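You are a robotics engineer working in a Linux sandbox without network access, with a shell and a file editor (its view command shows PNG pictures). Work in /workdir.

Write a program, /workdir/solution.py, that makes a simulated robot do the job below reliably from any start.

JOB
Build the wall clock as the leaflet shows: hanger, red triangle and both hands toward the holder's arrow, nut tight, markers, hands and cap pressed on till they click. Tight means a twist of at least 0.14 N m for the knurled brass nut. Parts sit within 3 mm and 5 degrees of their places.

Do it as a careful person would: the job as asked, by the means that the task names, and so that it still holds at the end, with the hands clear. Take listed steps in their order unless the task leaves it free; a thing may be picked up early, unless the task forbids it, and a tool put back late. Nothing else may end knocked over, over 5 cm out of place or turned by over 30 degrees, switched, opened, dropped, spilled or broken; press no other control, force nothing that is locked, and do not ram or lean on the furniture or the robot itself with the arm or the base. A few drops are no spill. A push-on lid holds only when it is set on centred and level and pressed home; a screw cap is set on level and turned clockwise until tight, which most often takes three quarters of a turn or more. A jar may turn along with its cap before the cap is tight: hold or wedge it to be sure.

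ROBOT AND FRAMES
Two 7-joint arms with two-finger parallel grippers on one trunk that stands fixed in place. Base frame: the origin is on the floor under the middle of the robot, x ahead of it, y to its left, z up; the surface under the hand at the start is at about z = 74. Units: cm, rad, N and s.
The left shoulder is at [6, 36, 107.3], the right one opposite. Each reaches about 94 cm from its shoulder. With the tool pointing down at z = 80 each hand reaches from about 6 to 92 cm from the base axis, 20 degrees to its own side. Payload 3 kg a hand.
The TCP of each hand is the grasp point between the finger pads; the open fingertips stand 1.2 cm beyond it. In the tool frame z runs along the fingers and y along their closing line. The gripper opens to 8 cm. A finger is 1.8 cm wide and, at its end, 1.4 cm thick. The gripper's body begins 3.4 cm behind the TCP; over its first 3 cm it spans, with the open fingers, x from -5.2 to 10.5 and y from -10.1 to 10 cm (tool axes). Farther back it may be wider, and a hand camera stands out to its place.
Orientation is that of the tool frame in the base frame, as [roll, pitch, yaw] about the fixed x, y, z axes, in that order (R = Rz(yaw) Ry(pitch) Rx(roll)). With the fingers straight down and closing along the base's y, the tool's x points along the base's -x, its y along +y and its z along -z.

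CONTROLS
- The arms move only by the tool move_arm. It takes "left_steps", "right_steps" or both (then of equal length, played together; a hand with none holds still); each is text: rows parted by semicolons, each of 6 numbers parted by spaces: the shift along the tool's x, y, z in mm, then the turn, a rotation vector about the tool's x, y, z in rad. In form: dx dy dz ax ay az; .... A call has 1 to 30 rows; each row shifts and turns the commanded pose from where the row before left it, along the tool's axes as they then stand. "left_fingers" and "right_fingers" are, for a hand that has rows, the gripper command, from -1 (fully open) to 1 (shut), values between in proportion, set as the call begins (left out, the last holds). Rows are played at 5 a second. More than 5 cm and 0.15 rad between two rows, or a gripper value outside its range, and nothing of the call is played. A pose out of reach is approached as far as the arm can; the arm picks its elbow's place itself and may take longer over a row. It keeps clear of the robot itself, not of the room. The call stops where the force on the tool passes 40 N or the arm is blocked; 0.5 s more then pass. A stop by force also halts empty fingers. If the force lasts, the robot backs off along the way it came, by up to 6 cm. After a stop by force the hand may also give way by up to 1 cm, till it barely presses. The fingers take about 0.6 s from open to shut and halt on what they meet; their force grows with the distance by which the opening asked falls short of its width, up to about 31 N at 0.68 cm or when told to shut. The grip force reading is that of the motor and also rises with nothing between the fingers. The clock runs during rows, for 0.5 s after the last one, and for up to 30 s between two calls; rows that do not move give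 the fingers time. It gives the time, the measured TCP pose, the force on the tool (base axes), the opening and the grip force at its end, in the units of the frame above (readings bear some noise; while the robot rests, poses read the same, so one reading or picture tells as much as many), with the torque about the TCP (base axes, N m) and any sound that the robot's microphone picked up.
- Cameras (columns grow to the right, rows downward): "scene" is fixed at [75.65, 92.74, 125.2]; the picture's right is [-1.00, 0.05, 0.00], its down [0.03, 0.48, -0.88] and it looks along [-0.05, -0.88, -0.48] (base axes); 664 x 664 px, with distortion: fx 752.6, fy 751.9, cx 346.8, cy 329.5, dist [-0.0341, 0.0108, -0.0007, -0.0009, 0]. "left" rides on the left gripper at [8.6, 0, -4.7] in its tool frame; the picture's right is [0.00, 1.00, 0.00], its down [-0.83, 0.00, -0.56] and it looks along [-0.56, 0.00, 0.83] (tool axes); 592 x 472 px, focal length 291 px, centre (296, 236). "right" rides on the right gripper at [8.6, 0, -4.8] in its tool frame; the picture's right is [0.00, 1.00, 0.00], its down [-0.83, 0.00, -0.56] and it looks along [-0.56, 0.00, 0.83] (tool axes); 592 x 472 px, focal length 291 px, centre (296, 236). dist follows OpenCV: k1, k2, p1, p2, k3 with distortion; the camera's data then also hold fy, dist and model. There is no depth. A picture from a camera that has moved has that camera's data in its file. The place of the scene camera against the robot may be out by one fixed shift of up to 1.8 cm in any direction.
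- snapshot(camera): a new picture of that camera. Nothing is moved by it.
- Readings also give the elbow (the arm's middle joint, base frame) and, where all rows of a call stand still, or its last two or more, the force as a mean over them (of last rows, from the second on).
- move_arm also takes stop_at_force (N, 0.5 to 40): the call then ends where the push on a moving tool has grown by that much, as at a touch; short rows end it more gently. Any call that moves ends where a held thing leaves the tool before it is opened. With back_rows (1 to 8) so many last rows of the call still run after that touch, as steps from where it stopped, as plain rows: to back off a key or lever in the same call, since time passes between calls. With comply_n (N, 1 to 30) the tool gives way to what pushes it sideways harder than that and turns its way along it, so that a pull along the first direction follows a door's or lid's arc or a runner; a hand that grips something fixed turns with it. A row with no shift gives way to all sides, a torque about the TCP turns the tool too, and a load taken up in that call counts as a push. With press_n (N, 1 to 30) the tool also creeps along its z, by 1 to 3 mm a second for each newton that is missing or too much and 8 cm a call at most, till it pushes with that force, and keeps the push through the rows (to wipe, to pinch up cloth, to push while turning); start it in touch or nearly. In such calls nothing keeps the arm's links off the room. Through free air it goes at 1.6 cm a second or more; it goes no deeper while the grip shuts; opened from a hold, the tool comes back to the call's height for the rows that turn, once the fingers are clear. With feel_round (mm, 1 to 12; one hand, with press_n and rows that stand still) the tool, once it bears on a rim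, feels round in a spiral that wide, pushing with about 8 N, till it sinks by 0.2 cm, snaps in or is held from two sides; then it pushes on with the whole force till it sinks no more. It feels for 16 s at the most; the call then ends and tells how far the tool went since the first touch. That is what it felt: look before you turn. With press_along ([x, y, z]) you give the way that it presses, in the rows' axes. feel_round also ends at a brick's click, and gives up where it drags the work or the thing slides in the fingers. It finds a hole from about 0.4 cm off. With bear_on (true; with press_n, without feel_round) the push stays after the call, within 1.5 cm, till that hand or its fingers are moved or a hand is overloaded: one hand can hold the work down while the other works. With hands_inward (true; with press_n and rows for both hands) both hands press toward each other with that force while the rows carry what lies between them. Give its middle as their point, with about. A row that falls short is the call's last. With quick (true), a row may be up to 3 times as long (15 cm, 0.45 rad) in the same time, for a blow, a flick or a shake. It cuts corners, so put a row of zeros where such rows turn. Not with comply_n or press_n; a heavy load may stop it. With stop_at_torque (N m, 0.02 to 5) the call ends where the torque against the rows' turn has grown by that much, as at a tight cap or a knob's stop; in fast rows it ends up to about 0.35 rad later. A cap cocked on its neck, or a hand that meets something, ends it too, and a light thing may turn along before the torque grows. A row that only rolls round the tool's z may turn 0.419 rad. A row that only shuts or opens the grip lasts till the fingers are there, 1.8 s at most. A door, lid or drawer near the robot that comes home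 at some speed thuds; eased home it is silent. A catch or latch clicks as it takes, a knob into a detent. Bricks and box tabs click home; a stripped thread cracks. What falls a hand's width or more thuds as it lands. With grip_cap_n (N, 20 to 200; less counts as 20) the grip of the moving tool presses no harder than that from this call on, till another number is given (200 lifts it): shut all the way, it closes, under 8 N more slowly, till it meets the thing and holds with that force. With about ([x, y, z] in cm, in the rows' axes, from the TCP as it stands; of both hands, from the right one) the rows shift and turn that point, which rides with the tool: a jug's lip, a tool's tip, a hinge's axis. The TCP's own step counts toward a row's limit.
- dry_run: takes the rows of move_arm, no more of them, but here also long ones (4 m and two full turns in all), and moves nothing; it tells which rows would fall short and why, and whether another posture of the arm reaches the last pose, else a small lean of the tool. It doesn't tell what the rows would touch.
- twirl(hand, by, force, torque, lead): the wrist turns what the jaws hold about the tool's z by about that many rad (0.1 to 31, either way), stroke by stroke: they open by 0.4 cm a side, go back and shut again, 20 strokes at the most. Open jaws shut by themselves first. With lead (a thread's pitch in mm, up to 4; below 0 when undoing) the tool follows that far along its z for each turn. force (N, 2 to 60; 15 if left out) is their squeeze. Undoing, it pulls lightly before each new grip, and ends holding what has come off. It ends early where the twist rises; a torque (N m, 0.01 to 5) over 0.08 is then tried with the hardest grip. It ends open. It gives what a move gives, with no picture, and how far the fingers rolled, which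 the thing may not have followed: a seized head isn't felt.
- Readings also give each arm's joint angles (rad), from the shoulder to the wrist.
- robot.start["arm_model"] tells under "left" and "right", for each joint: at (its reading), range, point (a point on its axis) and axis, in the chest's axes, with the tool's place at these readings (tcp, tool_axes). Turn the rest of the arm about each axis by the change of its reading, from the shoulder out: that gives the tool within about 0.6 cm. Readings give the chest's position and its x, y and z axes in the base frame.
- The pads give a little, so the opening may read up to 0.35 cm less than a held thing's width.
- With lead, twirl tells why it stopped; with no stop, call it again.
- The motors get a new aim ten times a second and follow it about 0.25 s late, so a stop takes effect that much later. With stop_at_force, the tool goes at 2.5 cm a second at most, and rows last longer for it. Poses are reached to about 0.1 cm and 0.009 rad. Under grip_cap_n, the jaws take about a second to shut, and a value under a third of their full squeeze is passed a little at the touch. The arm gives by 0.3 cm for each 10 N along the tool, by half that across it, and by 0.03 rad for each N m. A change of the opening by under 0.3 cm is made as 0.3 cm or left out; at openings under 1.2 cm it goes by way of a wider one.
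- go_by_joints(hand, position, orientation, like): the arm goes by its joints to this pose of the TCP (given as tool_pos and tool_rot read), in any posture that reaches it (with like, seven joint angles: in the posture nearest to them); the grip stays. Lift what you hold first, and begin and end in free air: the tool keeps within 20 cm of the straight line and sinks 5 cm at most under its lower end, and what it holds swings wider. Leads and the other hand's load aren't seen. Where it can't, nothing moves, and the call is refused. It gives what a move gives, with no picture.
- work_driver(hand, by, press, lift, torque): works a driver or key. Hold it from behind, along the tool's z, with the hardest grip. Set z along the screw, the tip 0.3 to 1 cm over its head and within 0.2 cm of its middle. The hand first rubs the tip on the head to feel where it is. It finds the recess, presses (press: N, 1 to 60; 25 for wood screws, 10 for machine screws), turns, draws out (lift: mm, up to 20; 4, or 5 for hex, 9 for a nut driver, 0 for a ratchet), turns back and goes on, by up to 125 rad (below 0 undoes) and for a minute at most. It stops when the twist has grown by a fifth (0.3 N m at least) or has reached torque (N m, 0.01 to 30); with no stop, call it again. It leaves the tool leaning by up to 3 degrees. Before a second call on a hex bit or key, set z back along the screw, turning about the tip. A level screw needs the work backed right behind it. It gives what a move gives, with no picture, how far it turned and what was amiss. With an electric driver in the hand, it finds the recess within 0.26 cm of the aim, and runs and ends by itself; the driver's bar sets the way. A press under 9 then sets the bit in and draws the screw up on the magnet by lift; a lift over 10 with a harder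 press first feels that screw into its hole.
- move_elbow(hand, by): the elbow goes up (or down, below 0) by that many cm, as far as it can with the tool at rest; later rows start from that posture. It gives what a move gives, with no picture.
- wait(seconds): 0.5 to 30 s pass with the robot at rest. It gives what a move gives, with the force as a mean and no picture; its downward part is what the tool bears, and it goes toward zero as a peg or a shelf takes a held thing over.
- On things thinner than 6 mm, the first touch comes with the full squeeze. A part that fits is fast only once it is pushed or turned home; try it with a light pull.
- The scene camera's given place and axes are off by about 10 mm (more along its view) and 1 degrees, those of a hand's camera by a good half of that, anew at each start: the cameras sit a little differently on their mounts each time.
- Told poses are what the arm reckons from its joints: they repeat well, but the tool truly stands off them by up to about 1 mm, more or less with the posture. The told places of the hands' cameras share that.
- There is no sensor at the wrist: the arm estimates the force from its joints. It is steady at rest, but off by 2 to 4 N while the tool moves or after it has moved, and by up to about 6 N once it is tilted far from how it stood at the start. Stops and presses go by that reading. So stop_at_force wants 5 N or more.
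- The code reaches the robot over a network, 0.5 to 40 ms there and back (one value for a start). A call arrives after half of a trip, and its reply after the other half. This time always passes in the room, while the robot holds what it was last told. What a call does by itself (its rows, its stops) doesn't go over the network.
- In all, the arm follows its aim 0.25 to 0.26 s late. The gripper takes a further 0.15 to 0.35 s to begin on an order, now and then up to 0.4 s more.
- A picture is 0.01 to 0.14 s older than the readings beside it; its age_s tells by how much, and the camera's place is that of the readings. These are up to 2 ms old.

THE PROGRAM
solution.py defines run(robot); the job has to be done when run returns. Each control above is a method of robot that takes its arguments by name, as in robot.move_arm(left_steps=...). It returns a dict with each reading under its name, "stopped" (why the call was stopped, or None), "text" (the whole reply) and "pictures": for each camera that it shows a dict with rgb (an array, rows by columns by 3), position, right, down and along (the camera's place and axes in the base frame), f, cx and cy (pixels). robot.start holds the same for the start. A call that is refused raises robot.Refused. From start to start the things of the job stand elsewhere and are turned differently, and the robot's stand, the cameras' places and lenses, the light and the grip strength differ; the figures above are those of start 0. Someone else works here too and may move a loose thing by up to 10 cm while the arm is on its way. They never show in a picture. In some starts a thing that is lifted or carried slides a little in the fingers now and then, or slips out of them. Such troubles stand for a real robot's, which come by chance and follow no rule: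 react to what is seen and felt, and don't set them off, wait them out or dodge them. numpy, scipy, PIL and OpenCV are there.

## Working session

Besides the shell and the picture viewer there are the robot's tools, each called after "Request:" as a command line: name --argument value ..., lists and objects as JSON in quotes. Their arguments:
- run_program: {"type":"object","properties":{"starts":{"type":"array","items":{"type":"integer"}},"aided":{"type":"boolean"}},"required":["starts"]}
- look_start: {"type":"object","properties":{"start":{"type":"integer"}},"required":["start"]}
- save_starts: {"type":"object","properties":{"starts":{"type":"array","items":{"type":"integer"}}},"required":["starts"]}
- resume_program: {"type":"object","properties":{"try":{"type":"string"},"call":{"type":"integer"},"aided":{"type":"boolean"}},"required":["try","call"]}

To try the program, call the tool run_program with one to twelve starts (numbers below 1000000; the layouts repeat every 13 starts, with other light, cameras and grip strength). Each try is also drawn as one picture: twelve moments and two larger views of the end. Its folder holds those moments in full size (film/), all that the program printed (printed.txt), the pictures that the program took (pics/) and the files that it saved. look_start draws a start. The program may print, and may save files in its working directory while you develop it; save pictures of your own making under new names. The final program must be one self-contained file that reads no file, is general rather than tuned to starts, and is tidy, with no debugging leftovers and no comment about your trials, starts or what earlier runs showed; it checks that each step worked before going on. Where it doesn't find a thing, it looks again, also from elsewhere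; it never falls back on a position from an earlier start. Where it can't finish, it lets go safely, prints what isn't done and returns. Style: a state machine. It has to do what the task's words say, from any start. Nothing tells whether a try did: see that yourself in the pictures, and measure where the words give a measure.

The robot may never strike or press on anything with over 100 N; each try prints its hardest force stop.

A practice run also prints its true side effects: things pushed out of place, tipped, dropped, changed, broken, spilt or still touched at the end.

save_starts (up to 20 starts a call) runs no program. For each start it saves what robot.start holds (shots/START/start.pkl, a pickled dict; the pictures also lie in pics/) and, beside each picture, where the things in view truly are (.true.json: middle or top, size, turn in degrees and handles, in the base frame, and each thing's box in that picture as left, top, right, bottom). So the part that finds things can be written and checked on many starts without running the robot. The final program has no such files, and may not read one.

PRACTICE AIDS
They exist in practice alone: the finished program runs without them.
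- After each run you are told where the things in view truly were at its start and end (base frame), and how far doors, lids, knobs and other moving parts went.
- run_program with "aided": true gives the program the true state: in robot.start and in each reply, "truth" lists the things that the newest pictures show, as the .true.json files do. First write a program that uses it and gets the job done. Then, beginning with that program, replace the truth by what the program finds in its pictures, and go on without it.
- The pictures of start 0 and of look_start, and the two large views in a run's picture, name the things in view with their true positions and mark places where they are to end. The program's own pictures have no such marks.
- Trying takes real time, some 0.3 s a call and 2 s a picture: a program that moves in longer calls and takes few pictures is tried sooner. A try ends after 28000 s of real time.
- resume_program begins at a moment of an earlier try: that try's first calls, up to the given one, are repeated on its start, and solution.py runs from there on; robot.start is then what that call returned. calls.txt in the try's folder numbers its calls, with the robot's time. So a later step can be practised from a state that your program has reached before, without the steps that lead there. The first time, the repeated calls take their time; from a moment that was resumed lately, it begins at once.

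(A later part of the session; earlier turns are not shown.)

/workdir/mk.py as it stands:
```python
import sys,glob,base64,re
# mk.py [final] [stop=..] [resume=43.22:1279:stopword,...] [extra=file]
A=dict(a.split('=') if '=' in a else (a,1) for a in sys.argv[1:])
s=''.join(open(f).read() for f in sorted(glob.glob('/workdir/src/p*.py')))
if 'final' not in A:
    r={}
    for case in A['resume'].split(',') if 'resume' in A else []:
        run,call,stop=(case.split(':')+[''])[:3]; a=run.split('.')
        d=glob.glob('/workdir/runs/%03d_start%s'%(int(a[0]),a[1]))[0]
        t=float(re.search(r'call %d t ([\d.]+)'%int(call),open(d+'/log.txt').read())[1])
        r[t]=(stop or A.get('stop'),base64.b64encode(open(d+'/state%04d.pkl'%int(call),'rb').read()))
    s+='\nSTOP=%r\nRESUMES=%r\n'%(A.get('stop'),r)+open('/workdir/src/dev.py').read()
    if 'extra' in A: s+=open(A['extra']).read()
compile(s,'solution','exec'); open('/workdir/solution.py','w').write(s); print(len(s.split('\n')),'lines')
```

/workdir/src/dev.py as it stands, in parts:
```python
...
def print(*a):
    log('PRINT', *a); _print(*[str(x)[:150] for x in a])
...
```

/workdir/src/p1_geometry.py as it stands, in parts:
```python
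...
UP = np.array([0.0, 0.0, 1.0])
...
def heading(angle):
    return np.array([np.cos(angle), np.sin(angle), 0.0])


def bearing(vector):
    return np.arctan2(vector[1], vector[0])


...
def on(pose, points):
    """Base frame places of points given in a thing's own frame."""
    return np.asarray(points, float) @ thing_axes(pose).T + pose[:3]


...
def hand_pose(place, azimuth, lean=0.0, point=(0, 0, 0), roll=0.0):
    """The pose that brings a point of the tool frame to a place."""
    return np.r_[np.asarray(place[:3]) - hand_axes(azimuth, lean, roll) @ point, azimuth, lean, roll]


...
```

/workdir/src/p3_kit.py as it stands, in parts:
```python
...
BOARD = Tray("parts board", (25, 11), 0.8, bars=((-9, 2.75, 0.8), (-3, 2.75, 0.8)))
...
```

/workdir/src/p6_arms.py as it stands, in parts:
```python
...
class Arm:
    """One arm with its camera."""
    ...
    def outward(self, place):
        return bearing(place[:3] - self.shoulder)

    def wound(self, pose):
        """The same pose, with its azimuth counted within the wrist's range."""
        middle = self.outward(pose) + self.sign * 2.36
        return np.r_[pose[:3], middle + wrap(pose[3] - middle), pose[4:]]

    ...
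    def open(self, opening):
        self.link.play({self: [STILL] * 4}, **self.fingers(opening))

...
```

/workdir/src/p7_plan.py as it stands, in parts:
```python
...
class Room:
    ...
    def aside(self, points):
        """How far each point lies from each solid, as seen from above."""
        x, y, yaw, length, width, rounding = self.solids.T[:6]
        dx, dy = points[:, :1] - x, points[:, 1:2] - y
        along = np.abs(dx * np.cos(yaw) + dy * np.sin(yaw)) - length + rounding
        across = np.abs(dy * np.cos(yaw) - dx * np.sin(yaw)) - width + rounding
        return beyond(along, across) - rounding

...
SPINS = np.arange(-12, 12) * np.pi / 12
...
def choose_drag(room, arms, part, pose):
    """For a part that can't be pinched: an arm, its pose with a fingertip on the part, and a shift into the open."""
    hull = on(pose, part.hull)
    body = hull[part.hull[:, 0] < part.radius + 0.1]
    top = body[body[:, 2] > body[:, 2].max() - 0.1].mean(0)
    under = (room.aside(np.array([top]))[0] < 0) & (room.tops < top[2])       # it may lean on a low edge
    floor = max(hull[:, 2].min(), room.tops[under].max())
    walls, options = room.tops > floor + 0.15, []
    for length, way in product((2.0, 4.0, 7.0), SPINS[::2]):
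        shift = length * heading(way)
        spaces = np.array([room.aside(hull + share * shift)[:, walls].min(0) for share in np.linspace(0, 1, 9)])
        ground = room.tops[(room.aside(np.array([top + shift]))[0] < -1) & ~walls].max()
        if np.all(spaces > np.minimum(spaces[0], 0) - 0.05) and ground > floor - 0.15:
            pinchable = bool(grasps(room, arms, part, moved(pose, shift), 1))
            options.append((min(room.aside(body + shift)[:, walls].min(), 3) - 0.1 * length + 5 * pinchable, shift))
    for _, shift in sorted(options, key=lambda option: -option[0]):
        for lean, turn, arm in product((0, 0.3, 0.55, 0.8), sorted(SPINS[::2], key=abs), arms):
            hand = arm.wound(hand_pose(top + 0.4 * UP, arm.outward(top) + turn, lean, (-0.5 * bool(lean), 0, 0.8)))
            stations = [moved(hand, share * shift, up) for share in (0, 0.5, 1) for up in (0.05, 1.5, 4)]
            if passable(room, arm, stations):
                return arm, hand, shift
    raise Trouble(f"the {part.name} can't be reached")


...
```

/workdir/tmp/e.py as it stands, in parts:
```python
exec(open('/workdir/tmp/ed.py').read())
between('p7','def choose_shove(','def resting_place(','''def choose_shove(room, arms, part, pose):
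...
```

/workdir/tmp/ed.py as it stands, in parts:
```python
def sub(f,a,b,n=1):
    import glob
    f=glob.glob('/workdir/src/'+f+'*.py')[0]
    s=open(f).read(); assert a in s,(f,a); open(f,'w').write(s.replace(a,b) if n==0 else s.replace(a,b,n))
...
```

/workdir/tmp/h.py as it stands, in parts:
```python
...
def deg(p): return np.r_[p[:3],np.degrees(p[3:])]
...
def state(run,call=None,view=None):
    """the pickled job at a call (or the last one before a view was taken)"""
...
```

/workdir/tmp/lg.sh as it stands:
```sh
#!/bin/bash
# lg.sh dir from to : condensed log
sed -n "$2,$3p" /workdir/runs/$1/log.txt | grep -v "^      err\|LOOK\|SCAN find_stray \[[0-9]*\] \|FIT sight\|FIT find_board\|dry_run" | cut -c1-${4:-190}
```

```bash
cd /workdir; cat src/p1*.py src/p3*.py; cat tmp/h.py; cat src/dev.py
```

```text
"""Builds the wall clock kit with two arms, in the order of the leaflet.

The program is a state machine (class Job).  Every part is found in the hand cameras' pictures
by colour, measured by its edges, looked at again in the fingers and checked on its seat.

Units are cm, rad and N; the axes are the base's, with z counted from the table's top.  A thing's
pose is [x, y, z, tilt about x, tilt about y, yaw].  A hand's pose is [x, y, z, azimuth, lean,
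roll]: its camera stands out toward the azimuth, and its fingers lean that way from straight down.
"""
from contextlib import suppress
from copy import copy
from dataclasses import dataclass
from enum import Enum
from itertools import islice, product

import cv2
import numpy as np
from numpy.lib.stride_tricks import sliding_window_view
from scipy.ndimage import gaussian_filter1d, maximum_filter1d
from scipy.optimize import least_squares
from scipy.spatial.transform import Rotation

# ----------------------------------------------------------------------------------- geometry

UP = np.array([0.0, 0.0, 1.0])
TURN = 2 * np.pi


def rotation(*vector):
    return cv2.Rodrigues(np.array(vector, float))[0]


def heading(angle):
    return np.array([np.cos(angle), np.sin(angle), 0.0])


def bearing(vector):
    return np.arctan2(vector[1], vector[0])


def wrap(angle, period=TURN):
    return (angle + period / 2) % period - period / 2


def gap(a, b):
    """Distance between two places as seen from above."""
    return float(np.hypot(a[0] - b[0], a[1] - b[1]))


def level(place, yaw=0.0):
    """Pose of a thing that stands level."""
    return np.array([place[0], place[1], place[2], 0.0, 0.0, yaw])


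def thing_axes(pose):
    return rotation(pose[3], pose[4], 0) @ rotation(0, 0, pose[5])


def thing_pose(place, axes):
    hinge = np.cross(UP, axes[:, 2])
    size = np.linalg.norm(hinge)
    tilt = hinge * np.arctan2(size, axes[2, 2]) / size if size > 1e-9 else np.zeros(3)
    return np.r_[place, tilt[:2], bearing(rotation(*-tilt) @ axes[:, 0])]


def tilt_of(pose):
    return float(np.hypot(pose[3], pose[4]))


def on(pose, points):
    """Base frame places of points given in a thing's own frame."""
    return np.asarray(points, float) @ thing_axes(pose).T + pose[:3]


def hand_axes(azimuth, lean=0.0, roll=0.0):
    return (rotation(0, 0, azimuth) @ np.diag([1.0, -1.0, -1.0])
            @ rotation(0, lean, 0) @ rotation(roll, 0, 0))


def attitude(axes):
    """Azimuth, lean and roll of a hand's axes."""
    return np.array([bearing(axes[:, 0]), np.arcsin(axes[2, 0]), np.arctan2(-axes[2, 1], -axes[2, 2])])


def hand_pose(place, azimuth, lean=0.0, point=(0, 0, 0), roll=0.0):
    """The pose that brings a point of the tool frame to a place."""
    return np.r_[np.asarray(place[:3]) - hand_axes(azimuth, lean, roll) @ point, azimuth, lean, roll]


def moved(pose, shift=(0, 0, 0), up=0.0):
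    return np.r_[pose[:3] + shift + up * UP, pose[3:]]


# ------------------------------------------------------------------------------------ the kit

WARM, DARK = (0.7, 0.0, -0.7), (-0.58, -0.58, -0.58)      # how wood and rubber differ from the rest

HOLDER_SIZE, HOLDER_TOP = (23.54, 21.05), 0.87
HOLDER_FACE = rectangle(*HOLDER_SIZE)
HOLDER = Shape(WARM).polygon(HOLDER_FACE, 0, BRIM, count=25)
POCKET = np.array([-1.25, 0.0, 0.03])                     # in the holder's frame; x is the arrow
POCKET_WIDTH, POCKET_FLOOR, POCKET_WALL = 7.8, HOLDER_TOP + POCKET[2], 1.7
POCKET_PLAY = 0.033                                       # how far the movement can turn in it, either way
POSTS, POST_TOP = [POCKET + (x, y, 0) for x, y in rectangle(11.04, 11.04)], 3.25
CLAMPS, SCREWS = (2.35, 25.4), [POCKET + (0, y, 0) for y in (-11.7, 11.7)]
ARROW = np.array([[9.5, 0.5, 0], [9.5, -0.5, 0], [10.2, 0, 0]])

SHAFT_BRASS, SHAFT_SLEEVE, SHAFT_TIP = 4.2, 5.25, 6.7     # their tops, above the movement's foot
MOVEMENT_FACE, MOVEMENT_TOP = rectangle(5.57, 5.57), 1.92


def with_case(shape):
    return shape.polygon(MOVEMENT_FACE, MOVEMENT_TOP, BRIM, 16).polygon(MOVEMENT_FACE, 0.17, FOOT, 16)


def with_hanger(shape):
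    corners = [(3.2, -0.9), (5.2, -0.9), (5.2, 0.9), (3.2, 0.9)]
    for start, end in zip(corners, corners[1:]):
        shape.line(start, end, 0.22, count=8)
    return shape.ring(0.39, 0.22, centre=(4.31, 0), count=12)


def with_shaft(shape):
    shape.wall(0.26, 4.4, 5.2).wall(0.16, 5.5, 6.4).ring(0.11, SHAFT_TIP - 0.03, (30, 90), count=16)
    return shape.ring(0.26, SHAFT_SLEEVE, BRIM, count=12, crease=True)


CASE, HANGER = with_case(Shape()), with_hanger(Shape())
IN_POCKET = Shape().polygon(MOVEMENT_FACE, MOVEMENT_TOP, BRIM, 16).wall(0.395, 2.3, 4.1).wall(0.26, 4.4, 5.2)

DIAL_RADIUS, DIAL_THICK, STAND_RADIUS = 9.5, 1.0, 4.2
DIAL_STAND, DIAL_SEAT = 7.0, 4.3                          # its face, on the stand and in place
TRIANGLE = [(4.27, -1.22), (6.36, 0.0), (4.27, 1.22)]
HOLES = circle(7.8, count=12)                             # counter-clockwise from the triangle
GOLD_HOLES, WHITE_HOLES = (0, 3, 9, 6), (1, 2, 11, 4, 10, 8, 5, 7)        # the far ones first
PIN, PIN_RADIUS = 0.75, 0.24


def dial_shape(filled=(), bare=False):
    """The dial, with its face's middle as origin and markers standing in some holes."""
    shape = Shape().ring(DIAL_RADIUS, 0, BRIM, count=120).ring(DIAL_RADIUS, -DIAL_THICK, FOOT, count=120)
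    for k, hole in enumerate(HOLES[:, :2]):
        gold = k in GOLD_HOLES
        if k in filled:
            shape.ring(0.75 if gold else 0.45, 1.08, (45, 90), hole, 12, crease=True)
            shape.ring(0.95 if gold else 0.65, 0.88, TOP, hole, 12)
        else:
            shape.ring(1.17 if gold else 0.62, 0, TOP, hole, 16).ring(0.285, 0, TOP, hole, 10)
    return (shape.ring(0.43, 0, count=16) if bare else shape).polygon(TRIANGLE, 0, count=6)


@dataclass(eq=False)
class Tray:
    name: str
    size: tuple
    top: float
    bars: tuple = ()               # the middles of the tops of the bars that carry its flat parts


BAR = (0.8, 3.9)
BOARD = Tray("parts board", (25, 11), 0.8, bars=((-9, 2.75, 0.8), (-3, 2.75, 0.8)))
BLOCK = Tray("marker block", (25, 8.4), 1.4)
ON_SIDE, FLIPPED = np.pi / 2, np.pi - 1e-3


@dataclass(eq=False)
class Part:
    """A part that is pinched, with the middle of its underside as origin."""
    name: str
    colour: str
    radius: float                  # where it is pinched
    height: float
    shape: Shape
    seat: float                    # where it ends
    bite: float                    # how far below its top the fingertips reach
    sink: tuple                    # heights over its seat: to which it is lowered, and at which it is on
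    tray: Tray = None
    slots: list = ()               # where it waits, in the tray's frame
    rests: tuple = (0.0,)          # the tilts at which it may lie after a fall
    holes: tuple = (None,)         # of the dial, which take it; None is the middle
    pin: float = 0.0
    body: float = 0.0              # half the width of a case under the pinched part
    blade: float = 0.0             # how far a blade or hanger stands out along its x
    pointer: Shape = None          # a clock hand without its hub
    clicks: bool = False
    resting: float = 0.0           # how high over its seat it stays when it is only set on

    @property
    def entry(self):
        """The height over its seat at which it meets what takes it."""
        if self.body:
            return POCKET_WALL - POCKET_FLOOR
        return self.pin or POCKET_FLOOR + SHAFT_TIP - self.seat

    @property
    def flat(self):
        return self.height < 0.5

    @property
    def extent(self):
        return max(self.radius, self.blade)

    @property
    def hull(self):
        """Points on it, of which one is the lowest however it lies."""
        return np.vstack([self.shape.points, circle(self.radius), -self.pin * UP])

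    @property
    def skin(self):
        """Points that show its colour from all sides."""
        if self.body:
            return circle(0.75 * self.body, MOVEMENT_TOP, 8)
        spine = [(share * self.blade, 0, 0.12) for share in (0.35, 0.5, 0.65, 0.8) if self.blade]
        return np.vstack([circle(0.68 * self.radius, 0.6 * self.height, 8), *spine])


def marker(name, colour, radius, columns, holes, propped):
    shape = Shape(lid=radius).stud([(radius, 0), (radius, 0.8), (radius - 0.2, 1.0)], creases=True) \
        .wall(PIN_RADIUS, -0.55, -0.05, 4).ring(0.12, -0.72, (-90, -30), count=8)
    return Part(name, colour, radius, 1.0, shape, seat=4.36, bite=0.68, sink=(0.1, 0.4), tray=BLOCK,
                slots=[(-10.5 + 4.2 * k, y, 0) for k in columns for y in (-2.2, 2.2)],
                rests=(0.0, *propped, ON_SIDE, FLIPPED), holes=holes, pin=PIN)


def clock_hand(name, colour, bore, widths, length, slot, seat, on_at):
    flank = list(zip((1.0, length - 0.78), widths))
    corners = [(x, -y) for x, y in flank] + [(length, 0)] + flank[::-1]
    shape, pointer = Shape().tube(0.7, 0.8, bore), Shape()
    for edges, (start, end, count) in product((shape, pointer), zip(corners, corners[1:], (14, 4, 4, 14))):
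        edges.line(start, end, 0.15, BRIM, count).line(start, end, 0.08, FOOT, count)
    return Part(name, colour, 0.7, 0.8, shape, seat, bite=0.6, sink=(0.0, on_at), tray=BOARD, slots=[slot],
                rests=(0.0, ON_SIDE, FLIPPED), blade=length, pointer=pointer, clicks=True)


MOVEMENT = Part("movement", "black", 0.395, SHAFT_BRASS, with_shaft(with_hanger(with_case(Shape()))),
                seat=POCKET_FLOOR, bite=0.95, sink=(-0.15, 0.35), rests=(0.0, 0.2, 0.45), body=2.8, blade=5.3)
SPACER = Part("red spacer", "red", 1.4, 0.4, Shape().tube(1.4, 0.4, 0.45),
              seat=2.9, bite=0.9, sink=(0.6, 1.25), tray=BOARD, slots=BOARD.bars[:1],
              rests=(0.0, 0.35, 0.7, 1.1, ON_SIDE))
WASHER = Part("washer", "steel", 1.05, 0.16, Shape().disc(1.05, 0.16).disc(0.455, 0.16),
              seat=4.3, bite=0.5, sink=(0.42, 0.55), tray=BOARD, slots=BOARD.bars[1:],
              rests=(0.0, 0.3, 0.6))
NUT = Part("nut", "brass", 1.1, 0.8, Shape().tube(1.11, 0.8, 0.435),
           seat=4.46, bite=0.6, sink=(0.3, 0.56), tray=BOARD, slots=[(3, 2.75, 0)], rests=(0.0, ON_SIDE), resting=0.4)
GOLD = marker("gold marker", "brass", 0.95, (0, 1), GOLD_HOLES, propped=[0.72])
WHITE = marker("white marker", "white", 0.65, (2, 3, 4, 5), WHITE_HOLES, propped=[0.96, 2.36])
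HOUR = clock_hand("hour hand", "orange", 0.273, (0.455, 0.38), 4.38, (-10, -2.75, 0), 5.4, 0.45)
MINUTE = clock_hand("minute hand", "white", 0.171, (0.35, 0.27), 6.38, (1, -2.75, 0), 6.25, 0.9)
CAP = Part("cap", "black", 0.65, 1.1, Shape().stud([(0.65, 0), (0.65, 0.8), (0.5, 0.99), (0.2, 1.09)]),
           seat=7.1, bite=0.85, sink=(0.0, 0.3), tray=BOARD, slots=[(9, 2.75, 0)],
           rests=(0.0, ON_SIDE, 2.25, 2.7, FLIPPED), clicks=True)
SMALL_PARTS = (SPACER, WASHER, NUT, GOLD, WHITE, HOUR, MINUTE, CAP)


import glob,pickle,sys,time,types
import numpy as np, cv2
np.set_printoptions(precision=3,suppress=True,linewidth=170)
NF=globals().get('NF',9)
SRC=''.join(open(f).read() for f in sorted(glob.glob('/workdir/src/p*.py'))[:NF])
exec(compile(SRC,'clock','exec'))
def old(f,white=None,mount=np.zeros(6)):
    d=pickle.load(open(f,'rb')); h=d['cam']; L=d['last']
    if white is None: white=table_colour(d['pic']['rgb'])
    v=View(d['pic'],None,L[h+'_opening'],white,mount); v.truth={t['name']:t for t in d.get('truth',[])}; v.white=white; v.d=d
    return v
def draw(v,items,crop=None,S=2,mask=False,gain=1.):
    im=np.clip(v.rgb*130*gain,0,255)
    if mask: im=im*(0.6+.4*v.free[...,None])+[0,60,0]*(1-v.free[...,None])
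    im=cv2.resize(im.astype(np.uint8),None,fx=S,fy=S,interpolation=cv2.INTER_CUBIC)
    for sh,p in items:
        _,px,_=visible_outline(v,sh,p)
        for q in px: cv2.circle(im,tuple(np.round(((q+.5)*S-.5)*4).astype(int)),4,(0,255,0),-1,cv2.LINE_AA,2)
    if crop is not None:
        c=(v.project(crop[0][:3])*S).astype(int); r=int(crop[1]*S); im=cv2.copyMakeBorder(im,2000,2000,2000,2000,0)[2000+c[1]-r:2000+c[1]+r,2000+c[0]-r:2000+c[0]+r]
    return im
def save(ims,cols,f='/workdir/tmp/a.png'):
    H=max(i.shape[0] for i in ims);W=max(i.shape[1] for i in ims); rows=(len(ims)+cols-1)//cols
    M=np.zeros((rows*H,cols*W,3),np.uint8)
    for k,i in enumerate(ims): M[k//cols*H:k//cols*H+i.shape[0],k%cols*W:k%cols*W+i.shape[1]]=i
    cv2.imwrite(f,M[...,::-1])
def rdir(run):
    a=str(run).split('.'); return sorted(glob.glob('/workdir/runs/%03d_%s'%(int(a[0]),'start'+a[1] if a[1:] else '*')))[0]
def ld(run,n):
    d=pickle.load(open(rdir(run)+'/v%03d.pkl'%n,'rb'))
    v=View.__new__(View); v.__dict__.update(d); v.rgb=cv2.imdecode(d['rgb'],1)[...,::-1].astype(np.float32)/v.white; v.offset=(v.told_eye-v.hand[:3])@hand_axes(*v.hand[3:]); v.free=v._beside_fingers(); return v
def fits(run):
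    out=[]
    for ns,who,sd,p in pickle.load(open(rdir(run)+'/fits.pkl','rb')):
        s=Shape(); s.__dict__.update(sd); out.append((ns,who,s,p))
    return out
def deg(p): return np.r_[p[:3],np.degrees(p[3:])]
def pfit(views,make,par,pose,spread,pspread,reach=(3,2,1.5,1.5),frozen=False):
    """fit shape parameters as well"""
    par=np.array(par,float); pose=np.array(pose,float); sp=np.r_[spread,pspread]; lo=sp>0; x0=np.r_[pose,par]; x=x0.copy()
    for r in reach:
        S=[]; sh=make(*x[6:])
        for v in views:
            axes=thing_axes(x[:6]); eye=(v.eye-x[:3])@axes
            pts,tan=sh.outline(eye); px,n=v.across(on(x[:6],pts),tan@axes.T); ok=v.sees(px)
            e,f=v.edges(px,n,r,sh.tint); S.append((v,eye,ok&f,e,n,len(pts)))
        def res(c):
            x[lo]=x0[lo]+c*sp[lo]; sh=make(*x[6:]); o=[]
            for v,eye,ok,e,n,L in S:
                pts,_=sh.outline(eye)
                o.append(((v.project(on(x[:6],pts))-e)*n).sum(1)[ok] if len(pts)==L else np.zeros(ok.sum()))
            return np.r_[softened(np.concatenate(o),0.7),c]
        R=least_squares(res,(x-x0)[lo]/sp[lo]); m=res(R.x)
    return x[:6],x[6:],np.sqrt((m**2).mean()),len(m)
def state(run,call=None,view=None):
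    """the pickled job at a call (or the last one before a view was taken)"""
    import io,re
    if view is not None:
        for l in open(rdir(run)+'/log.txt'):
            m=re.match(r'STATE.* call (\d+)',l)
            if m: call=int(m[1])
            if 'LOOK v%03d'%view in l: break
    class U(pickle.Unpickler):
        def persistent_load(s,i):
            if i[0]=='part': return [p for p in globals().values() if isinstance(p,(Part,Tray)) and p.name==i[1]][0]
            return State[i[1]] if i[0]=='state' else globals()[i[1]]
    return U(open(rdir(run)+'/state%04d.pkl'%call,'rb')).load()[2]


# ============================================================ development harness
import pickle, base64, traceback, sys
np.set_printoptions(precision=2, suppress=True, linewidth=200)
_LOG = open('log.txt', 'w')
_N = {'calls': 0, 'pics': 0, 'truth': None}
_print = print
_SEEN = {}
VERBOSE = False
def HOOK(job, name): return None
def log(*a):
    _LOG.write(' '.join(str(x) for x in a) + '\n'); _LOG.flush()
def print(*a):
    log('PRINT', *a); _print(*[str(x)[:150] for x in a])
def _deg(p): return np.r_[p[:3], np.degrees(p[3:])]
class _Robot:
    def __init__(s, r): s.r = r; s.start = r.start; s.Refused = r.Refused; s.last = r.start
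    def move_arm(s, **k):
        r = s.r.move_arm(**k); _N['calls'] += 1; s.last = r
        o = {a: (np.round(b, 2) if not isinstance(b, str) else b) for a, b in k.items() if not a.endswith('steps') and a != 'press_along'}
        for h in ('left', 'right'):
            if h + '_steps' in k:
                log('   #%d' % _N['calls'], h[0], k[h + '_steps'].count(';') + 1, np.array(r[h + '_tool_pos']) - 74 * UP, 'F', np.array(r[h + '_wrist_force']), 'tz', r[h + '_wrist_torque'][2], 'op', r[h + '_opening'], r[h + '_grasp_force'],
                    *['%s=%s' % (a.replace('_fingers', ''), b) for a, b in o.items()], *(['STOP ' + r['stopped'][:130]] if r['stopped'] else []), *(['HEARD ' + str(r['heard'])] if r.get('heard') else []),
                    *[str(v) for a, v in r.items() if 'first touch' in a], *(['Q', np.round(r[h + '_joint angles'], 1)] if abs(r[h + '_joint angles'][2]) > 1 or 'short' in r['text'] else []), *['SHORT ' + l[:110] for l in r['text'].split('\n') if 'short' in l][:1])
        return r
    def snapshot(s, **k):
        r = s.r.snapshot(**k); _N['calls'] += 1; _N['truth'] = r.get('truth'); return r
    def __getattr__(s, n):
        def f(**k):
            _N['calls'] += 1
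            try: r = getattr(s.r, n)(**k)
            except s.Refused as e: log('   REFUSED', n, str(e)[:200]); raise
            log('   #%d' % _N['calls'], n, r['text'][:170] if n == 'dry_run' else (r['stopped'], k['hand'], np.round(r[k['hand'] + '_joint angles'], 1))); return r
        return f
_follow = Link.follow
def follow(self, paths, *a, **k):
    r = _follow(self, paths, *a, **k)
    if len(paths) == 1 and k.get('step', 9) < 0.9:
        for arm, ps in paths.items(): log('      err', _deg(arm.pose - ps[-1]))
    return r
Link.follow = follow
_look = Arm.look
def look(self):
    v = _look(self); _N['pics'] += 1; v.n = _N['pics']
    d = dict(v.__dict__); d['rgb'] = np.round(v.rgb * v.white).astype(np.uint8); d['truth'] = _N['truth']; d.pop('free')
    ok, d['rgb'] = cv2.imencode('.png', d['rgb'][..., ::-1])
    pickle.dump(d, open('v%03d.pkl' % v.n, 'wb'))
    log('   LOOK v%03d' % v.n, self.side, _deg(v.hand))
    for t in _N['truth'] or []:
        L = _SEEN.setdefault(t['name'], [])
        if not any(np.linalg.norm(np.subtract(c, t['centre'])) < 0.6 for c in L):
            if v.n > 23 or L and 'marker' not in t['name']: log('   MOVED', t['name'], t['centre'], t['yaw'], t['tilt'])
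            L.append(t['centre'])
    return v
Arm.look = look
_fit = fit
_FITS = []
def fit(views, shape, pose, spread, *a, **k):
    p, s = _fit(views, shape, pose, spread, *a, **k)
    who = sys._getframe(1).f_code.co_name
    _FITS.append(([v.n for v in views], who, shape.__dict__, p))
    t = ''
    if _N['truth']:
        T = min(_N['truth'], key=lambda t: gap(t['centre'], p))
        if gap(T['centre'], p) < 1.5: t = 'T %s %s %s %s' % (T['name'].split()[-1], T['centre'], T['yaw'], T['tilt'])
    if who != 'measure':
        log('   FIT', who, [v.n for v in views], _deg(p), 'd', _deg(p - pose), '%.2f' % s, t)
    return p, s
def _T(p):
    if not _N['truth']: return ''
    T = min(_N['truth'], key=lambda t: gap(t['centre'], p))
    return 'T %s %s %s %s' % (T['name'].split()[-1], T['centre'], T['yaw'], T['tilt']) if gap(T['centre'], p) < 2.5 else ''
_measure = measure
def measure(views, part, pose):
    p, s = _measure(views, part, pose); log('   MEAS', [v.n for v in views], _deg(p), 'd', _deg(p - pose), '%.2f' % s, _T(p)); return p, s
_scan = scan
def scan(views, part, poses, radius):
    p, s = _scan(views, part, poses, radius); who = sys._getframe(1).f_code.co_name
    if who != 'find_stock' and (radius < 3 or s > 0.15): log('   SCAN', who, [v.n for v in views], _deg(p), '%.2f' % s, _T(p))
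    return p, s
_choose = choose_grasp
def choose_grasp(room, arms, part, pose, seats, tried):
    import time; t = time.process_time()
    g = _choose(room, arms, part, pose, seats, tried)
    if g is None: log('   GRASP none'); return g
    log('   GRASP', g.hold.arm.side, _deg(g.hand), 'lean after %.2f' % g.hold.lean, 'w', g.hold.width, g.opening, g.way, 'cpu %.1f' % (time.process_time() - t)); return g
_cal = calibrate
def calibrate(*a):
    m, h, s = _cal(*a); log('   CAL', _deg(m), _deg(h), '%.2f' % s); return m, h, s
def _wrap(name):
    f = getattr(Job, name)
    def g(self):
        log('STATE', name, self.step.name, 'call', _N['calls'], 't', self.link.reply['t'])
        r, rep = self.link.robot, self.link.reply
        self.link.robot = None; self.link.reply = {k: v for k, v in rep.items() if k not in ('pictures', 'truth', 'arm_model')}
        import io
        class P(pickle.Pickler):
            def persistent_id(s, o):
                if isinstance(o, (Part, Tray)): return ('part', o.name)
                if isinstance(o, State): return ('state', o.name)
                if isinstance(o, type) and o.__name__ in ('Job', 'Arm', 'Link', 'Hold', 'Step', 'Bench', 'Cradle', 'Grasp'): return ('cls', o.__name__)
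        b = io.BytesIO()
        try:
            P(b).dump((name, dict(_N, truth=None), self)); open('state%04d.pkl' % _N['calls'], 'wb').write(b.getvalue())
        except Exception as e: log('nopickle', e)
        self.link.robot, self.link.reply = r, rep
        if _N['calls'] > 2400: log('PRINT LIMIT'); return State.DONE
        if STOP and STOP in name + ' ' + self.step.name: return State.DONE
        try: return HOOK(self, name) or f(self)
        except (ValueError, cv2.error): log('PRINT Error', traceback.format_exc()); raise
    setattr(Job, name, g)
for _s in State:
    if _s.value not in ('done', 'next_step'): _wrap(_s.value)
def run(robot):
    import io
    r = _Robot(robot)
    try:
        if RESUMES and robot.start['t'] > 1:
            global STOP
            STOP, RESUME = RESUMES[min(RESUMES, key=lambda t: abs(t - robot.start['t']))]
            class U(pickle.Unpickler):
                def persistent_load(s, i):
                    if i[0] == 'part': return [p for p in globals().values() if isinstance(p, (Part, Tray)) and p.name == i[1]][0]
                    return State[i[1]] if i[0] == 'state' else globals()[i[1]]
            name, n, job = U(io.BytesIO(base64.b64decode(RESUME))).load()
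            _N.update(n); fresh = Job(r)
            for k, v in fresh.__dict__.items(): job.__dict__.setdefault(k, v)
            job.link.robot = r; job.run(State(name))
        else: Job(r).run()
    except Exception:
        log(traceback.format_exc()); _print(traceback.format_exc()[-600:])
    pickle.dump(_FITS, open('fits.pkl', 'wb'))
```

```bash
cd /workdir; bash tmp/lg.sh 077_start72 330 400 200 | cut -c1-200 | head -80; cat > tmp/w72.py <<'E'
exec(open('/workdir/tmp/h.py').read())
job=state('77.72',call=389)
step=job.step; pose=step.hints[0]; print(step.name,deg(pose))
room=job.bench.room(without=pose)
for t,p in job.bench.trays.items(): print(t.name,deg(p),[on(p,b) for b in t.bars])
print({p.name:[x[:3] for x in v] for p,v in job.bench.stock.items() if p.tray is BOARD})
part=step.part
hull=on(pose,part.hull); body = hull[part.hull[:, 0] < part.radius + 0.1]
top = body[body[:, 2] > body[:, 2].max() - 0.1].mean(0)
print(top, room.aside(hull).min(0), room.tops)
E
python tmp/w72.py
```

```text
   #196 r 7 [80.17 -9.45 16.76] F [-1.  -1.1 -1.7] tz 0.13 op 7.98 0.0 right=-1.0
   #198 r 14 [79.88 -4.94  8.19] F [-1.6 -2.6 -1.2] tz 0.21 op 7.98 0.0 right=-1.0
   #200 r 13 [78.82 -5.73  9.4 ] F [-0.3 -2.1 -0.8] tz 0.14 op 7.98 0.0 right=-1.0
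   MEAS [61, 62] [84.03 -3.18  0.77  0.    0.    0.  ] d [ 0.02  0.01 -0.03  0.    0.    0.  ] 0.93 T spacer [84.0, -3.2, 75.0] -98.0 0
   SCAN examine [61, 62] [84.03 -3.18  0.77  0.    0.    0.  ] 0.71 T spacer [84.0, -3.2, 75.0] -98.0 0
   MEAS [61, 62] [ 84.03  -3.16   0.73   3.82  -1.77 -67.5 ] d [  0.05  -0.16   0.25 -14.7   -9.45   0.  ] 0.83 T spacer [84.0, -3.2, 75.0] -98.0 0
   SCAN examine [61, 62] [ 84.03  -3.16   0.73   3.82  -1.77 -67.5 ] 0.71 T spacer [84.0, -3.2, 75.0] -98.0 0
   MEAS [61, 62] [ 84.03  -3.16   0.74   2.85  -1.52 -37.5 ] d [  0.14  -0.14   0.26  -9.36 -17.43   0.  ] 0.85 T spacer [84.0, -3.2, 75.0] -98.0 0
   SCAN examine [61, 62] [ 84.03  -3.16   0.74   2.85  -1.52 -37.5 ] 0.73 T spacer [84.0, -3.2, 75.0] -98.0 0
   MEAS [61, 62] [ 84.03  -3.17   0.75   2.66  -1.7  -52.5 ] d [  0.07  -0.03  -0.53 -13.25 -13.91   0.  ] 0.85 T spacer [84.0, -3.2, 75.0] -98.0 0
   SCAN examine [61, 62] [ 84.03  -3.17   0.75   2.66  -1.7  -52.5 ] 0.73 T spacer [84.0, -3.2, 75.0] -98.0 0
   #202 r 13 [77.04 -6.04 17.24] F [-1.5 -2.1 -1.4] tz 0.1 op 7.98 0.0 right=-1.0
   #204 r 7 [79.99 -4.73  7.85] F [-1.1 -3.1 -1. ] tz 0.11 op 7.98 0.0 right=-1.0
   #206 r 14 [78.87 -5.76  9.05] F [-1.  -0.9 -0.6] tz 0.01 op 7.98 0.1 right=-1.0
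   MEAS [64, 65] [84.03 -3.2   0.79  0.    0.    0.  ] d [-0.02  0.02 -0.01  0.    0.    0.  ] 0.94 T spacer [84.0, -3.2, 75.0] -98.0 0
   SCAN examine [64, 65] [84.03 -3.2   0.79  0.    0.    0.  ] 0.70 T spacer [84.0, -3.2, 75.0] -98.0 0
   MEAS [64, 65] [ 84.03  -3.19   0.76   2.81  -1.97 -67.5 ] d [  0.08  -0.15   0.28 -15.72  -9.65   0.  ] 0.88 T spacer [84.0, -3.2, 75.0] -98.0 0
   SCAN examine [64, 65] [ 84.03  -3.19   0.76   2.81  -1.97 -67.5 ] 0.70 T spacer [84.0, -3.2, 75.0] -98.0 0
   MEAS [64, 65] [ 84.03  -3.19   0.76   2.86  -1.68 -60.  ] d [  0.09  -0.15   0.28 -14.51 -11.7    0.  ] 0.88 T spacer [84.0, -3.2, 75.0] -98.0 0
   SCAN examine [64, 65] [ 84.03  -3.19   0.76   2.86  -1.68 -60.  ] 0.73 T spacer [84.0, -3.2, 75.0] -98.0 0
   MEAS [64, 65] [ 84.03  -3.2    0.78   1.25  -0.53 -30.  ] d [  0.11  -0.01  -0.5   -8.78 -17.89   0.  ] 0.88 T spacer [84.0, -3.2, 75.0] -98.0 0
   SCAN examine [64, 65] [ 84.03  -3.2    0.78   1.25  -0.53 -30.  ] 0.73 T spacer [84.0, -3.2, 75.0] -98.0 0
   GRASP right [  84.02   -3.14    2.3  -120.    -28.07   -0.  ] lean after -0.49 w 2.8 4.1 [0. 0. 2.] cpu 1.3
STATE pick_part red spacer call 208 t 390.9
   #209 r 19 [83.97 -3.    7.27] F [-2.2 -1.   0.5] tz -0.01 op 4.06 0.0 right=-0.02
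   FIT pick_part [66] [83.97 -3.24  0.77  0.    0.    0.  ] d [-0.05 -0.1  -0.03  0.    0.    0.  ] 0.99 T spacer [84.0, -3.2, 75.0] -98.0 0
   #211 r 4 [83.98 -3.22  4.28] F [-1.1 -0.9 -0.9] tz -0.01 op 4.06 0.1
   FIT pick_part [66, 67] [83.99 -3.22  0.75  0.    0.    0.  ] d [ 0.02  0.02 -0.02  0.    0.    0.  ] 0.94 T spacer [84.0, -3.2, 75.0] -98.0 0
   #213 r 6 [83.96 -3.16  2.65] F [-1.2 -1.7 -0.5] tz -0.04 op 4.06 0.1 stop_at_force=12
   #214 r 8 [84.01 -3.09  2.3 ] F [ 0.  -1.8 -0.1] tz 0.11 op 4.09 0.1 stop_at_force=5 STOP stopped in row 8 (right hand): the force on the tool changed by as much as was asked; the commanded pose now
   #215 r 8 [84.01 -3.09  2.31] F [-0.5 -1.6  0.5] tz 0.08 op 2.46 3.6 grip_cap_n=200 right=0.4
   #216 r 4 [84.   -3.05  4.28] F [ 0.  -1.9 -1.1] tz 0.02 op 2.46 3.6
STATE carry_part red spacer call 216 t 406.4
STATE lay_down red spacer call 216 t 406.4
   #218 r 27 [ 66.09 -38.82   3.  ] F [-1.5 -2.8 -1.5] tz 0.11 op 2.46 3.8
   #219 r 14 [ 66.12 -38.89   1.52] F [-3.1 -2.4  1.4] tz -0.07 op 2.46 3.4 stop_at_force=6 STOP stopped in row 14 (right hand): the force on the tool changed by as much as was asked; the commanded po
   #220 r 4 [ 66.12 -38.89   1.53] F [-3.5 -2.1  1.1] tz -0.1 op 3.67 0.0 right=0.08
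   #221 r 4 [ 66.1  -38.9    5.54] F [-1.2 -0.2 -0.9] tz -0.22 op 3.67 0.1
STATE find_part red spacer call 221 t 418.8
   #222 r 25 [ 58.6  -38.57  17.24] F [ 0.2 -1.2 -0.7] tz -0.01 op 7.95 0.1 right=-1.0
   MOVED red rubber spacer [66.1, -39.0, 74.2] -98.0 0
   #224 go_by_joints (None, 'right', array([ 0. ,  0.2, -0.2,  2.5, -0.4, -0.2, -2.8]))
   #225 r 7 [ 61.39 -38.69   7.88] F [-3. -5. -2.] tz 0.2 op 7.95 0.1 right=-1.0
   #227 r 14 [ 66.15 -39.3    9.07] F [ 0.  -2.4 -1. ] tz 0.05 op 7.95 0.1 right=-1.0
   MEAS [69, 70] [ 66.12 -39.03  -0.01   0.     0.     0.  ] d [ 0.02 -0.03 -0.01  0.    0.    0.  ] 0.97 T spacer [66.1, -39.0, 74.2] -98.0 0
   SCAN examine [69, 70] [ 66.12 -39.03  -0.01   0.     0.     0.  ] 0.70 T spacer [66.1, -39.0, 74.2] -98.0 0
   MEAS [69, 70] [ 66.13 -39.03  -0.01   2.15  -2.12 -45.  ] d [  0.08  -0.01  -0.49 -12.03 -16.3    0.  ] 0.88 T spacer [66.1, -39.0, 74.2] -98.0 0
   SCAN examine [69, 70] [ 66.13 -39.03  -0.01   2.15  -2.12 -45.  ] 0.70 T spacer [66.1, -39.0, 74.2] -98.0 0
   MEAS [69, 70] [ 66.13 -39.03  -0.01   1.89  -2.82 -52.5 ] d [  0.08  -0.08  -0.49 -14.02 -15.03   0.  ] 0.89 T spacer [66.1, -39.0, 74.2] -98.0 0
   SCAN examine [69, 70] [ 66.13 -39.03  -0.01   1.89  -2.82 -52.5 ] 0.71 T spacer [66.1, -39.0, 74.2] -98.0 0
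   MEAS [69, 70] [ 66.14 -39.05   0.02  -1.99  -3.78 135.  ] d [-0.11  0.17 -0.88 26.37 24.58  0.  ] 0.95 T spacer [66.1, -39.0, 74.2] -98.0 0
   SCAN examine [69, 70] [ 66.14 -39.05   0.02  -1.99  -3.78 135.  ] 0.69 T spacer [66.1, -39.0, 74.2] -98.0 0
   GRASP right [ 66.12 -39.03   1.46   0.    36.1   -0.  ] lean after 0.63 w 2.8 4.1 [0. 0. 2.] cpu 1.2
STATE pick_part red spacer call 229 t 435.7
washer [ 84.986 -10.339   0.8    -1.551   1.155 142.5  ]
parts board [ 83.006 -15.084   0.84    0.      0.    -87.183] [array([85.31 , -5.959,  1.64 ]), array([ 85.605, -11.952,   1.64 ])]
marker block [ 67.848 -14.547   1.465   0.      0.    266.638] []
{'red spacer': [], 'washer': [], 'nut': [array([ 85.9  , -17.945,   0.84 ])], 'hour hand': [array([79.768, -5.231,  0.84 ])], 'minute hand': [array([ 80.308, -16.218,   0.84 ])], 'cap': [array([ 86.195, -23.938,   0.84 ])]}
[ 84.989 -10.335   0.96 ] [-415.561   13.775   15.545   16.569   37.368   21.848   19.134   29.827   33.753   24.705   17.422   53.192   -4.335    2.908    0.195   11.612    5.511    5.556
    3.518    5.763    6.143   11.953   17.785   13.588   17.093   12.702   17.614   13.287   18.758   14.739   20.634   16.939   23.085   19.787   26.591   24.695
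   23.298] [0.    0.889 0.269 0.519 0.519 1.719 3.269 3.269 3.269 3.269 4.3   6.019 0.84  1.64  1.64  1.465 1.64  1.64  1.09  1.64  1.09  1.94  2.465 2.465 2.465 2.465 2.465 2.465
 2.465 2.465 2.465 2.465 2.465 2.465 7.603 1.153 2.823]
```

```bash
cd /workdir; cat tmp/ed.py; cat > tmp/e1.py <<'E'
exec(open('/workdir/tmp/ed.py').read())
sub('p7','''        for lean, turn, arm in product((0, 0.3, 0.55, 0.8), sorted(SPINS[::2], key=abs), arms):
            hand = arm.wound(hand_pose(top + 0.4 * UP, arm.outward(top) + turn, lean, (-0.5 * bool(lean), 0, 0.8)))
''','''        touches = top + 0.4 * UP, top + 0.4 * UP + 0.6 * part.radius * heading(bearing(shift))
        for touch, lean, turn, arm in product(touches, (0, 0.3, 0.55, 0.8), sorted(SPINS[::2], key=abs), arms):
            hand = arm.wound(hand_pose(touch, arm.outward(top) + turn, lean, (-0.5 * bool(lean), 0, 0.8)))
''')
E
python tmp/e1.py; cat >> tmp/w72.py <<'E'
Arm.could_go=lambda *a: True
t=time.process_time()
arm,hand,shift=choose_drag(room,job.arms,part,pose); print(arm.side,deg(hand),shift,time.process_time()-t)
E
python tmp/w72.py | tail -1; grep -n "STATE" runs/077_start72/log.txt | sed -n 20,45p
```

```text
def sub(f,a,b,n=1):
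    import glob
    f=glob.glob('/workdir/src/'+f+'*.py')[0]
    s=open(f).read(); assert a in s,(f,a); open(f,'w').write(s.replace(a,b) if n==0 else s.replace(a,b,n))
def between(f,a,b,new):
    import glob
    f=glob.glob('/workdir/src/'+f+'*.py')[0]
    s=open(f).read(); i=s.index(a); j=s.index(b,i+1) if b else len(s); open(f,'w').write(s[:i]+new+s[j:])
right [84.673 -9.945  2.272 18.    17.189  0.   ] [-1.732  1.     0.   ] 3.5780102869999997
284:STATE pick_part red spacer call 169 t 305.7
306:STATE recover red spacer call 184 t 333.8
308:STATE find_part red spacer call 185 t 335.7
360:STATE pick_part red spacer call 208 t 390.9
373:STATE carry_part red spacer call 216 t 406.4
374:STATE lay_down red spacer call 216 t 406.4
381:STATE find_part red spacer call 221 t 418.8
400:STATE pick_part red spacer call 229 t 435.7
413:STATE carry_part red spacer call 237 t 449.8
429:STATE fit_part red spacer call 244 t 460.6
435:STATE check_part red spacer call 248 t 472.6
441:STATE lift_dial dial call 249 t 472.6
481:STATE seat_dial dial call 271 t 526.8
551:STATE check_dial dial call 295 t 551.0
557:STATE turn_dial dial call 298 t 558.2
664:STATE check_dial dial call 345 t 621.5
669:STATE find_part washer call 348 t 628.7
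673:STATE pick_part washer call 350 t 634.4
685:STATE carry_part washer call 357 t 646.5
690:STATE recover washer call 359 t 649.1
692:STATE find_part washer call 360 t 651.0
713:STATE pick_part washer call 370 t 665.2
727:STATE recover washer call 378 t 684.0
729:STATE find_part washer call 379 t 685.9
749:STATE drag_part washer call 389 t 707.2
751:STATE recover washer call 389 t 707.2
```

```bash
cd /workdir; sed -n 713,728p runs/077_start72/log.txt | cut -c1-220; grep -n "STATE" runs/077_start74/log.txt | awk '$0 ~ /call 9[6-9][0-9]|call 10[0-3][0-9]/'; python mk.py "resume=77.72:379:nut,77.74:999:"
```

```text
STATE pick_part washer call 370 t 665.2
   #371 r 30 [ 76.72 -12.9   12.  ] F [-2.4 -2.4 -0.9] tz -0.24 op 2.74 0.0 right=0.32
   #372 r 12 [ 85.01 -10.2    7.32] F [-2.5 -1.7  1.1] tz -0.09 op 2.74 0.0 right=0.32
   LOOK v120 right [  85.03  -10.26    7.31 -285.17   36.33   -0.09]
   FIT pick_part [120] [ 85.01 -10.27   0.8    0.     0.     0.  ] d [ 0.02 -0.03 -0.    0.    0.    0.  ] 0.98 T washer [84.9, -10.2, 74.9] -86.0 0
   #374 r 5 [ 84.96 -10.22   4.3 ] F [-0.3 -1.8  0.7] tz -0.05 op 2.74 0.2
   LOOK v121 right [  84.98  -10.28    4.29 -284.71   36.21    0.02]
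   FIT pick_part [120, 121] [ 85.   -10.27   0.79   0.     0.     0.  ] d [-0.02  0.   -0.    0.    0.    0.  ] 0.96 T washer [84.9, -10.2, 74.9] -86.0 0
   #376 r 5 [ 85.02 -10.14   2.75] F [-3.  -2.4  0.1] tz -0.23 op 2.74 0.0 stop_at_force=12
      err [ 0.04  0.06  0.04 -0.11 -0.4  -0.09]
   #377 r 9 [ 85.05 -10.09   2.36] F [-1.1 -1.8  0.6] tz -0.11 op 2.74 0.1 stop_at_force=5 STOP stopped in row 8 (right hand): the force on the tool changed by as much as was asked; the commanded pose now lies on the row
      err [ 0.03  0.05  0.45  0.29  0.11 -0.4 ]
   #378 r 8 [ 85.   -10.18   2.46] F [-0.9 -0.9  2.9] tz -0.07 op 0.0 28.8 grip_cap_n=200 right=1.0
PRINT washer: the washer is not in the fingers
STATE recover washer call 378 t 684.0
   #379 r 7 [ 84.51 -12.12   9.2 ] F [ 0.  -1.7 -1.5] tz 0.0 op 0.0 28.8
1728:STATE carry_part hour hand call 964 t 1772.9
1745:STATE fit_part hour hand call 970 t 1779.6
1778:STATE check_part hour hand call 986 t 1799.1
1784:STATE find_part minute hand call 987 t 1799.1
1788:STATE pick_part minute hand call 989 t 1804.7
1799:STATE carry_part minute hand call 996 t 1816.9
1804:STATE recover minute hand call 998 t 1821.1
1806:STATE find_part minute hand call 999 t 1823.1
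1831:STATE tip_part minute hand call 1009 t 1842.3
1839:STATE find_part minute hand call 1014 t 1857.4
1868:STATE tip_part minute hand call 1024 t 1877.8
1876:STATE find_part minute hand call 1029 t 1893.7
1905:STATE tip_part minute hand call 1039 t 1912.4
2485 lines
```

Request:
resume_program --try "077_start72" --call 379 --aided true

```text
start 72: the program ran to its end; ended at 776 s after 46 calls; force stops 0; side effects: none; picture: runs/078_start72/film.png
truly, at the start (base frame, cm): clock movement middle [85.5, 40.0, 77.4], turned -2.0 degrees; red rubber spacer middle [85.2, -5.8, 75.8], turned -86.0 degrees; blue resin dial middle [68.3, 45.7, 80.5], turned -63.0 degrees; steel washer middle [85.5, -11.8, 75.7], turned -86.0 degrees; knurled brass nut middle [85.9, -17.8, 75.2], turned -86.0 degrees; large gold marker middle [66.3, -3.9, 75.6], turned -93.0 degrees; large gold marker middle [66.0, -8.1, 75.6], turned -93.0 degrees; large gold marker middle [70.7, -4.2, 75.6], turned -93.0 degrees; large gold marker middle [70.4, -8.4, 75.6], turned -93.0 degrees; small white marker middle [65.8, -12.3, 75.6], turned -93.0 degrees; small white marker middle [65.6, -16.5, 75.6], turned -93.0 degrees; small white marker middle [65.3, -20.7, 75.6], turned -93.0 degrees; small white marker middle [65.1, -24.9, 75.6], turned -93.0 degrees; small white marker middle [70.2, -12.6, 75.6], turned -93.0 degrees; small white marker middle [70.0, -16.7, 75.6], turned -93.0 degrees; small white marker middle [69.7, -20.9, 75.6], turned -93.0 degrees
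truly, at the end (base frame, cm): clock movement middle [74.1, 15.0, 78.3], turned -90.0 degrees; red rubber spacer middle [73.0, 15.0, 77.1], turned -75.0 degrees; blue resin dial middle [72.9, 15.0, 77.8], turned -92.0 degrees; steel washer middle [72.9, 14.9, 78.4], turned -24.0 degrees; knurled brass nut middle [86.0, -17.9, 75.2], turned -87.0 degrees; large gold marker middle [66.3, -3.9, 75.6], turned -93.0 degrees; large gold marker middle [66.0, -8.1, 75.6], turned -93.0 degrees; large gold marker middle [70.7, -4.2, 75.6], turned -93.0 degrees; large gold marker middle [70.4, -8.4, 75.6], turned -93.0 degrees; small white marker middle [65.8, -12.3, 75.6], turned -93.0 degrees; small white marker middle [65.6, -16.5, 75.6], turned -93.0 degrees; small white marker middle [65.3, -20.7, 75.6], turned -93.0 degrees; small white marker middle [65.1, -24.9, 75.6], turned -93.0 degrees; small white marker middle [70.2, -12.6, 75.6], turned -93.0 degrees; small white marker middle [70.0, -16.7, 75.6], turned -93.0 degrees; small white marker middle [69.7, -20.9, 75.6], turned -93.0 degrees
not done: nut, running the nut down, aligning the dial, tightening the nut, gold marker, gold marker, gold marker, gold marker, pressing the gold mark
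```

Request:
resume_program --try "077_start74" --call 999 --aided true

```text
start 74: the program ran to its end; ended at 2087 s after 143 calls; force stops 0; side effects: none; picture: runs/079_start74/film.png
truly, at the start (base frame, cm): clock movement middle [83.4, 43.1, 77.4], turned 16.0 degrees; red rubber spacer middle [81.8, -10.3, 75.8], turned -99.0 degrees; blue resin dial middle [59.2, 44.7, 80.5], turned -100.0 degrees; steel washer middle [80.8, -16.2, 75.7], turned -99.0 degrees; knurled brass nut middle [79.8, -22.2, 75.2], turned -99.0 degrees; large gold marker middle [57.7, -3.9, 75.6], turned -89.0 degrees; large gold marker middle [57.8, -8.1, 75.6], turned -89.0 degrees; large gold marker middle [62.1, -3.8, 75.6], turned -89.0 degrees; large gold marker middle [62.2, -8.0, 75.6], turned -89.0 degrees; small white marker middle [57.9, -12.3, 75.6], turned -89.0 degrees; small white marker middle [58.0, -16.5, 75.6], turned -89.0 degrees; small white marker middle [58.1, -20.7, 75.6], turned -89.0 degrees; small white marker middle [58.2, -24.9, 75.6], turned -89.0 degrees; small white marker middle [62.3, -12.2, 75.6], turned -89.0 degrees; small white marker middle [62.4, -16.4, 75.6], turned -89.0 degrees; small white marker middle [62.5, -20.6, 75.6], turned -89.0 degrees
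truly, at the end (base frame, cm): blue resin dial middle [73.0, 15.0, 77.8], turned -91.0 degrees; knurled brass nut middle [73.1, 15.0, 78.9], turned -167.0 degrees; large gold marker middle [73.0, 7.2, 78.5], turned 45.0 degrees; large gold marker middle [73.1, 22.8, 78.5], turned -55.0 degrees; large gold marker middle [80.8, 14.9, 78.5], turned -114.0 degrees; large gold marker middle [65.2, 15.0, 78.5], turned -77.0 degrees; small white marker middle [69.2, 21.8, 78.5], turned -50.0 degrees; small white marker middle [79.8, 18.8, 78.5], turned -58.0 degrees; small white marker middle [79.7, 11.0, 78.5], turned -63.0 degrees; small white marker middle [66.3, 18.9, 78.5], turned -62.0 degrees; small white marker middle [76.9, 8.2, 78.5], turned -129.0 degrees; small white marker middle [77.0, 21.7, 78.5], turned -56.0 degrees; small white marker middle [69.1, 8.3, 78.5], turned -70.0 degrees; small white marker middle [66.2, 11.1, 78.5], turned -65.0 degrees; short hour hand middle [74.9, 15.0, 79.8], turned -90.0 degrees; long minute hand middle [75.9, 15.0, 80.7], turned -91.0 degrees
the clock is built
```

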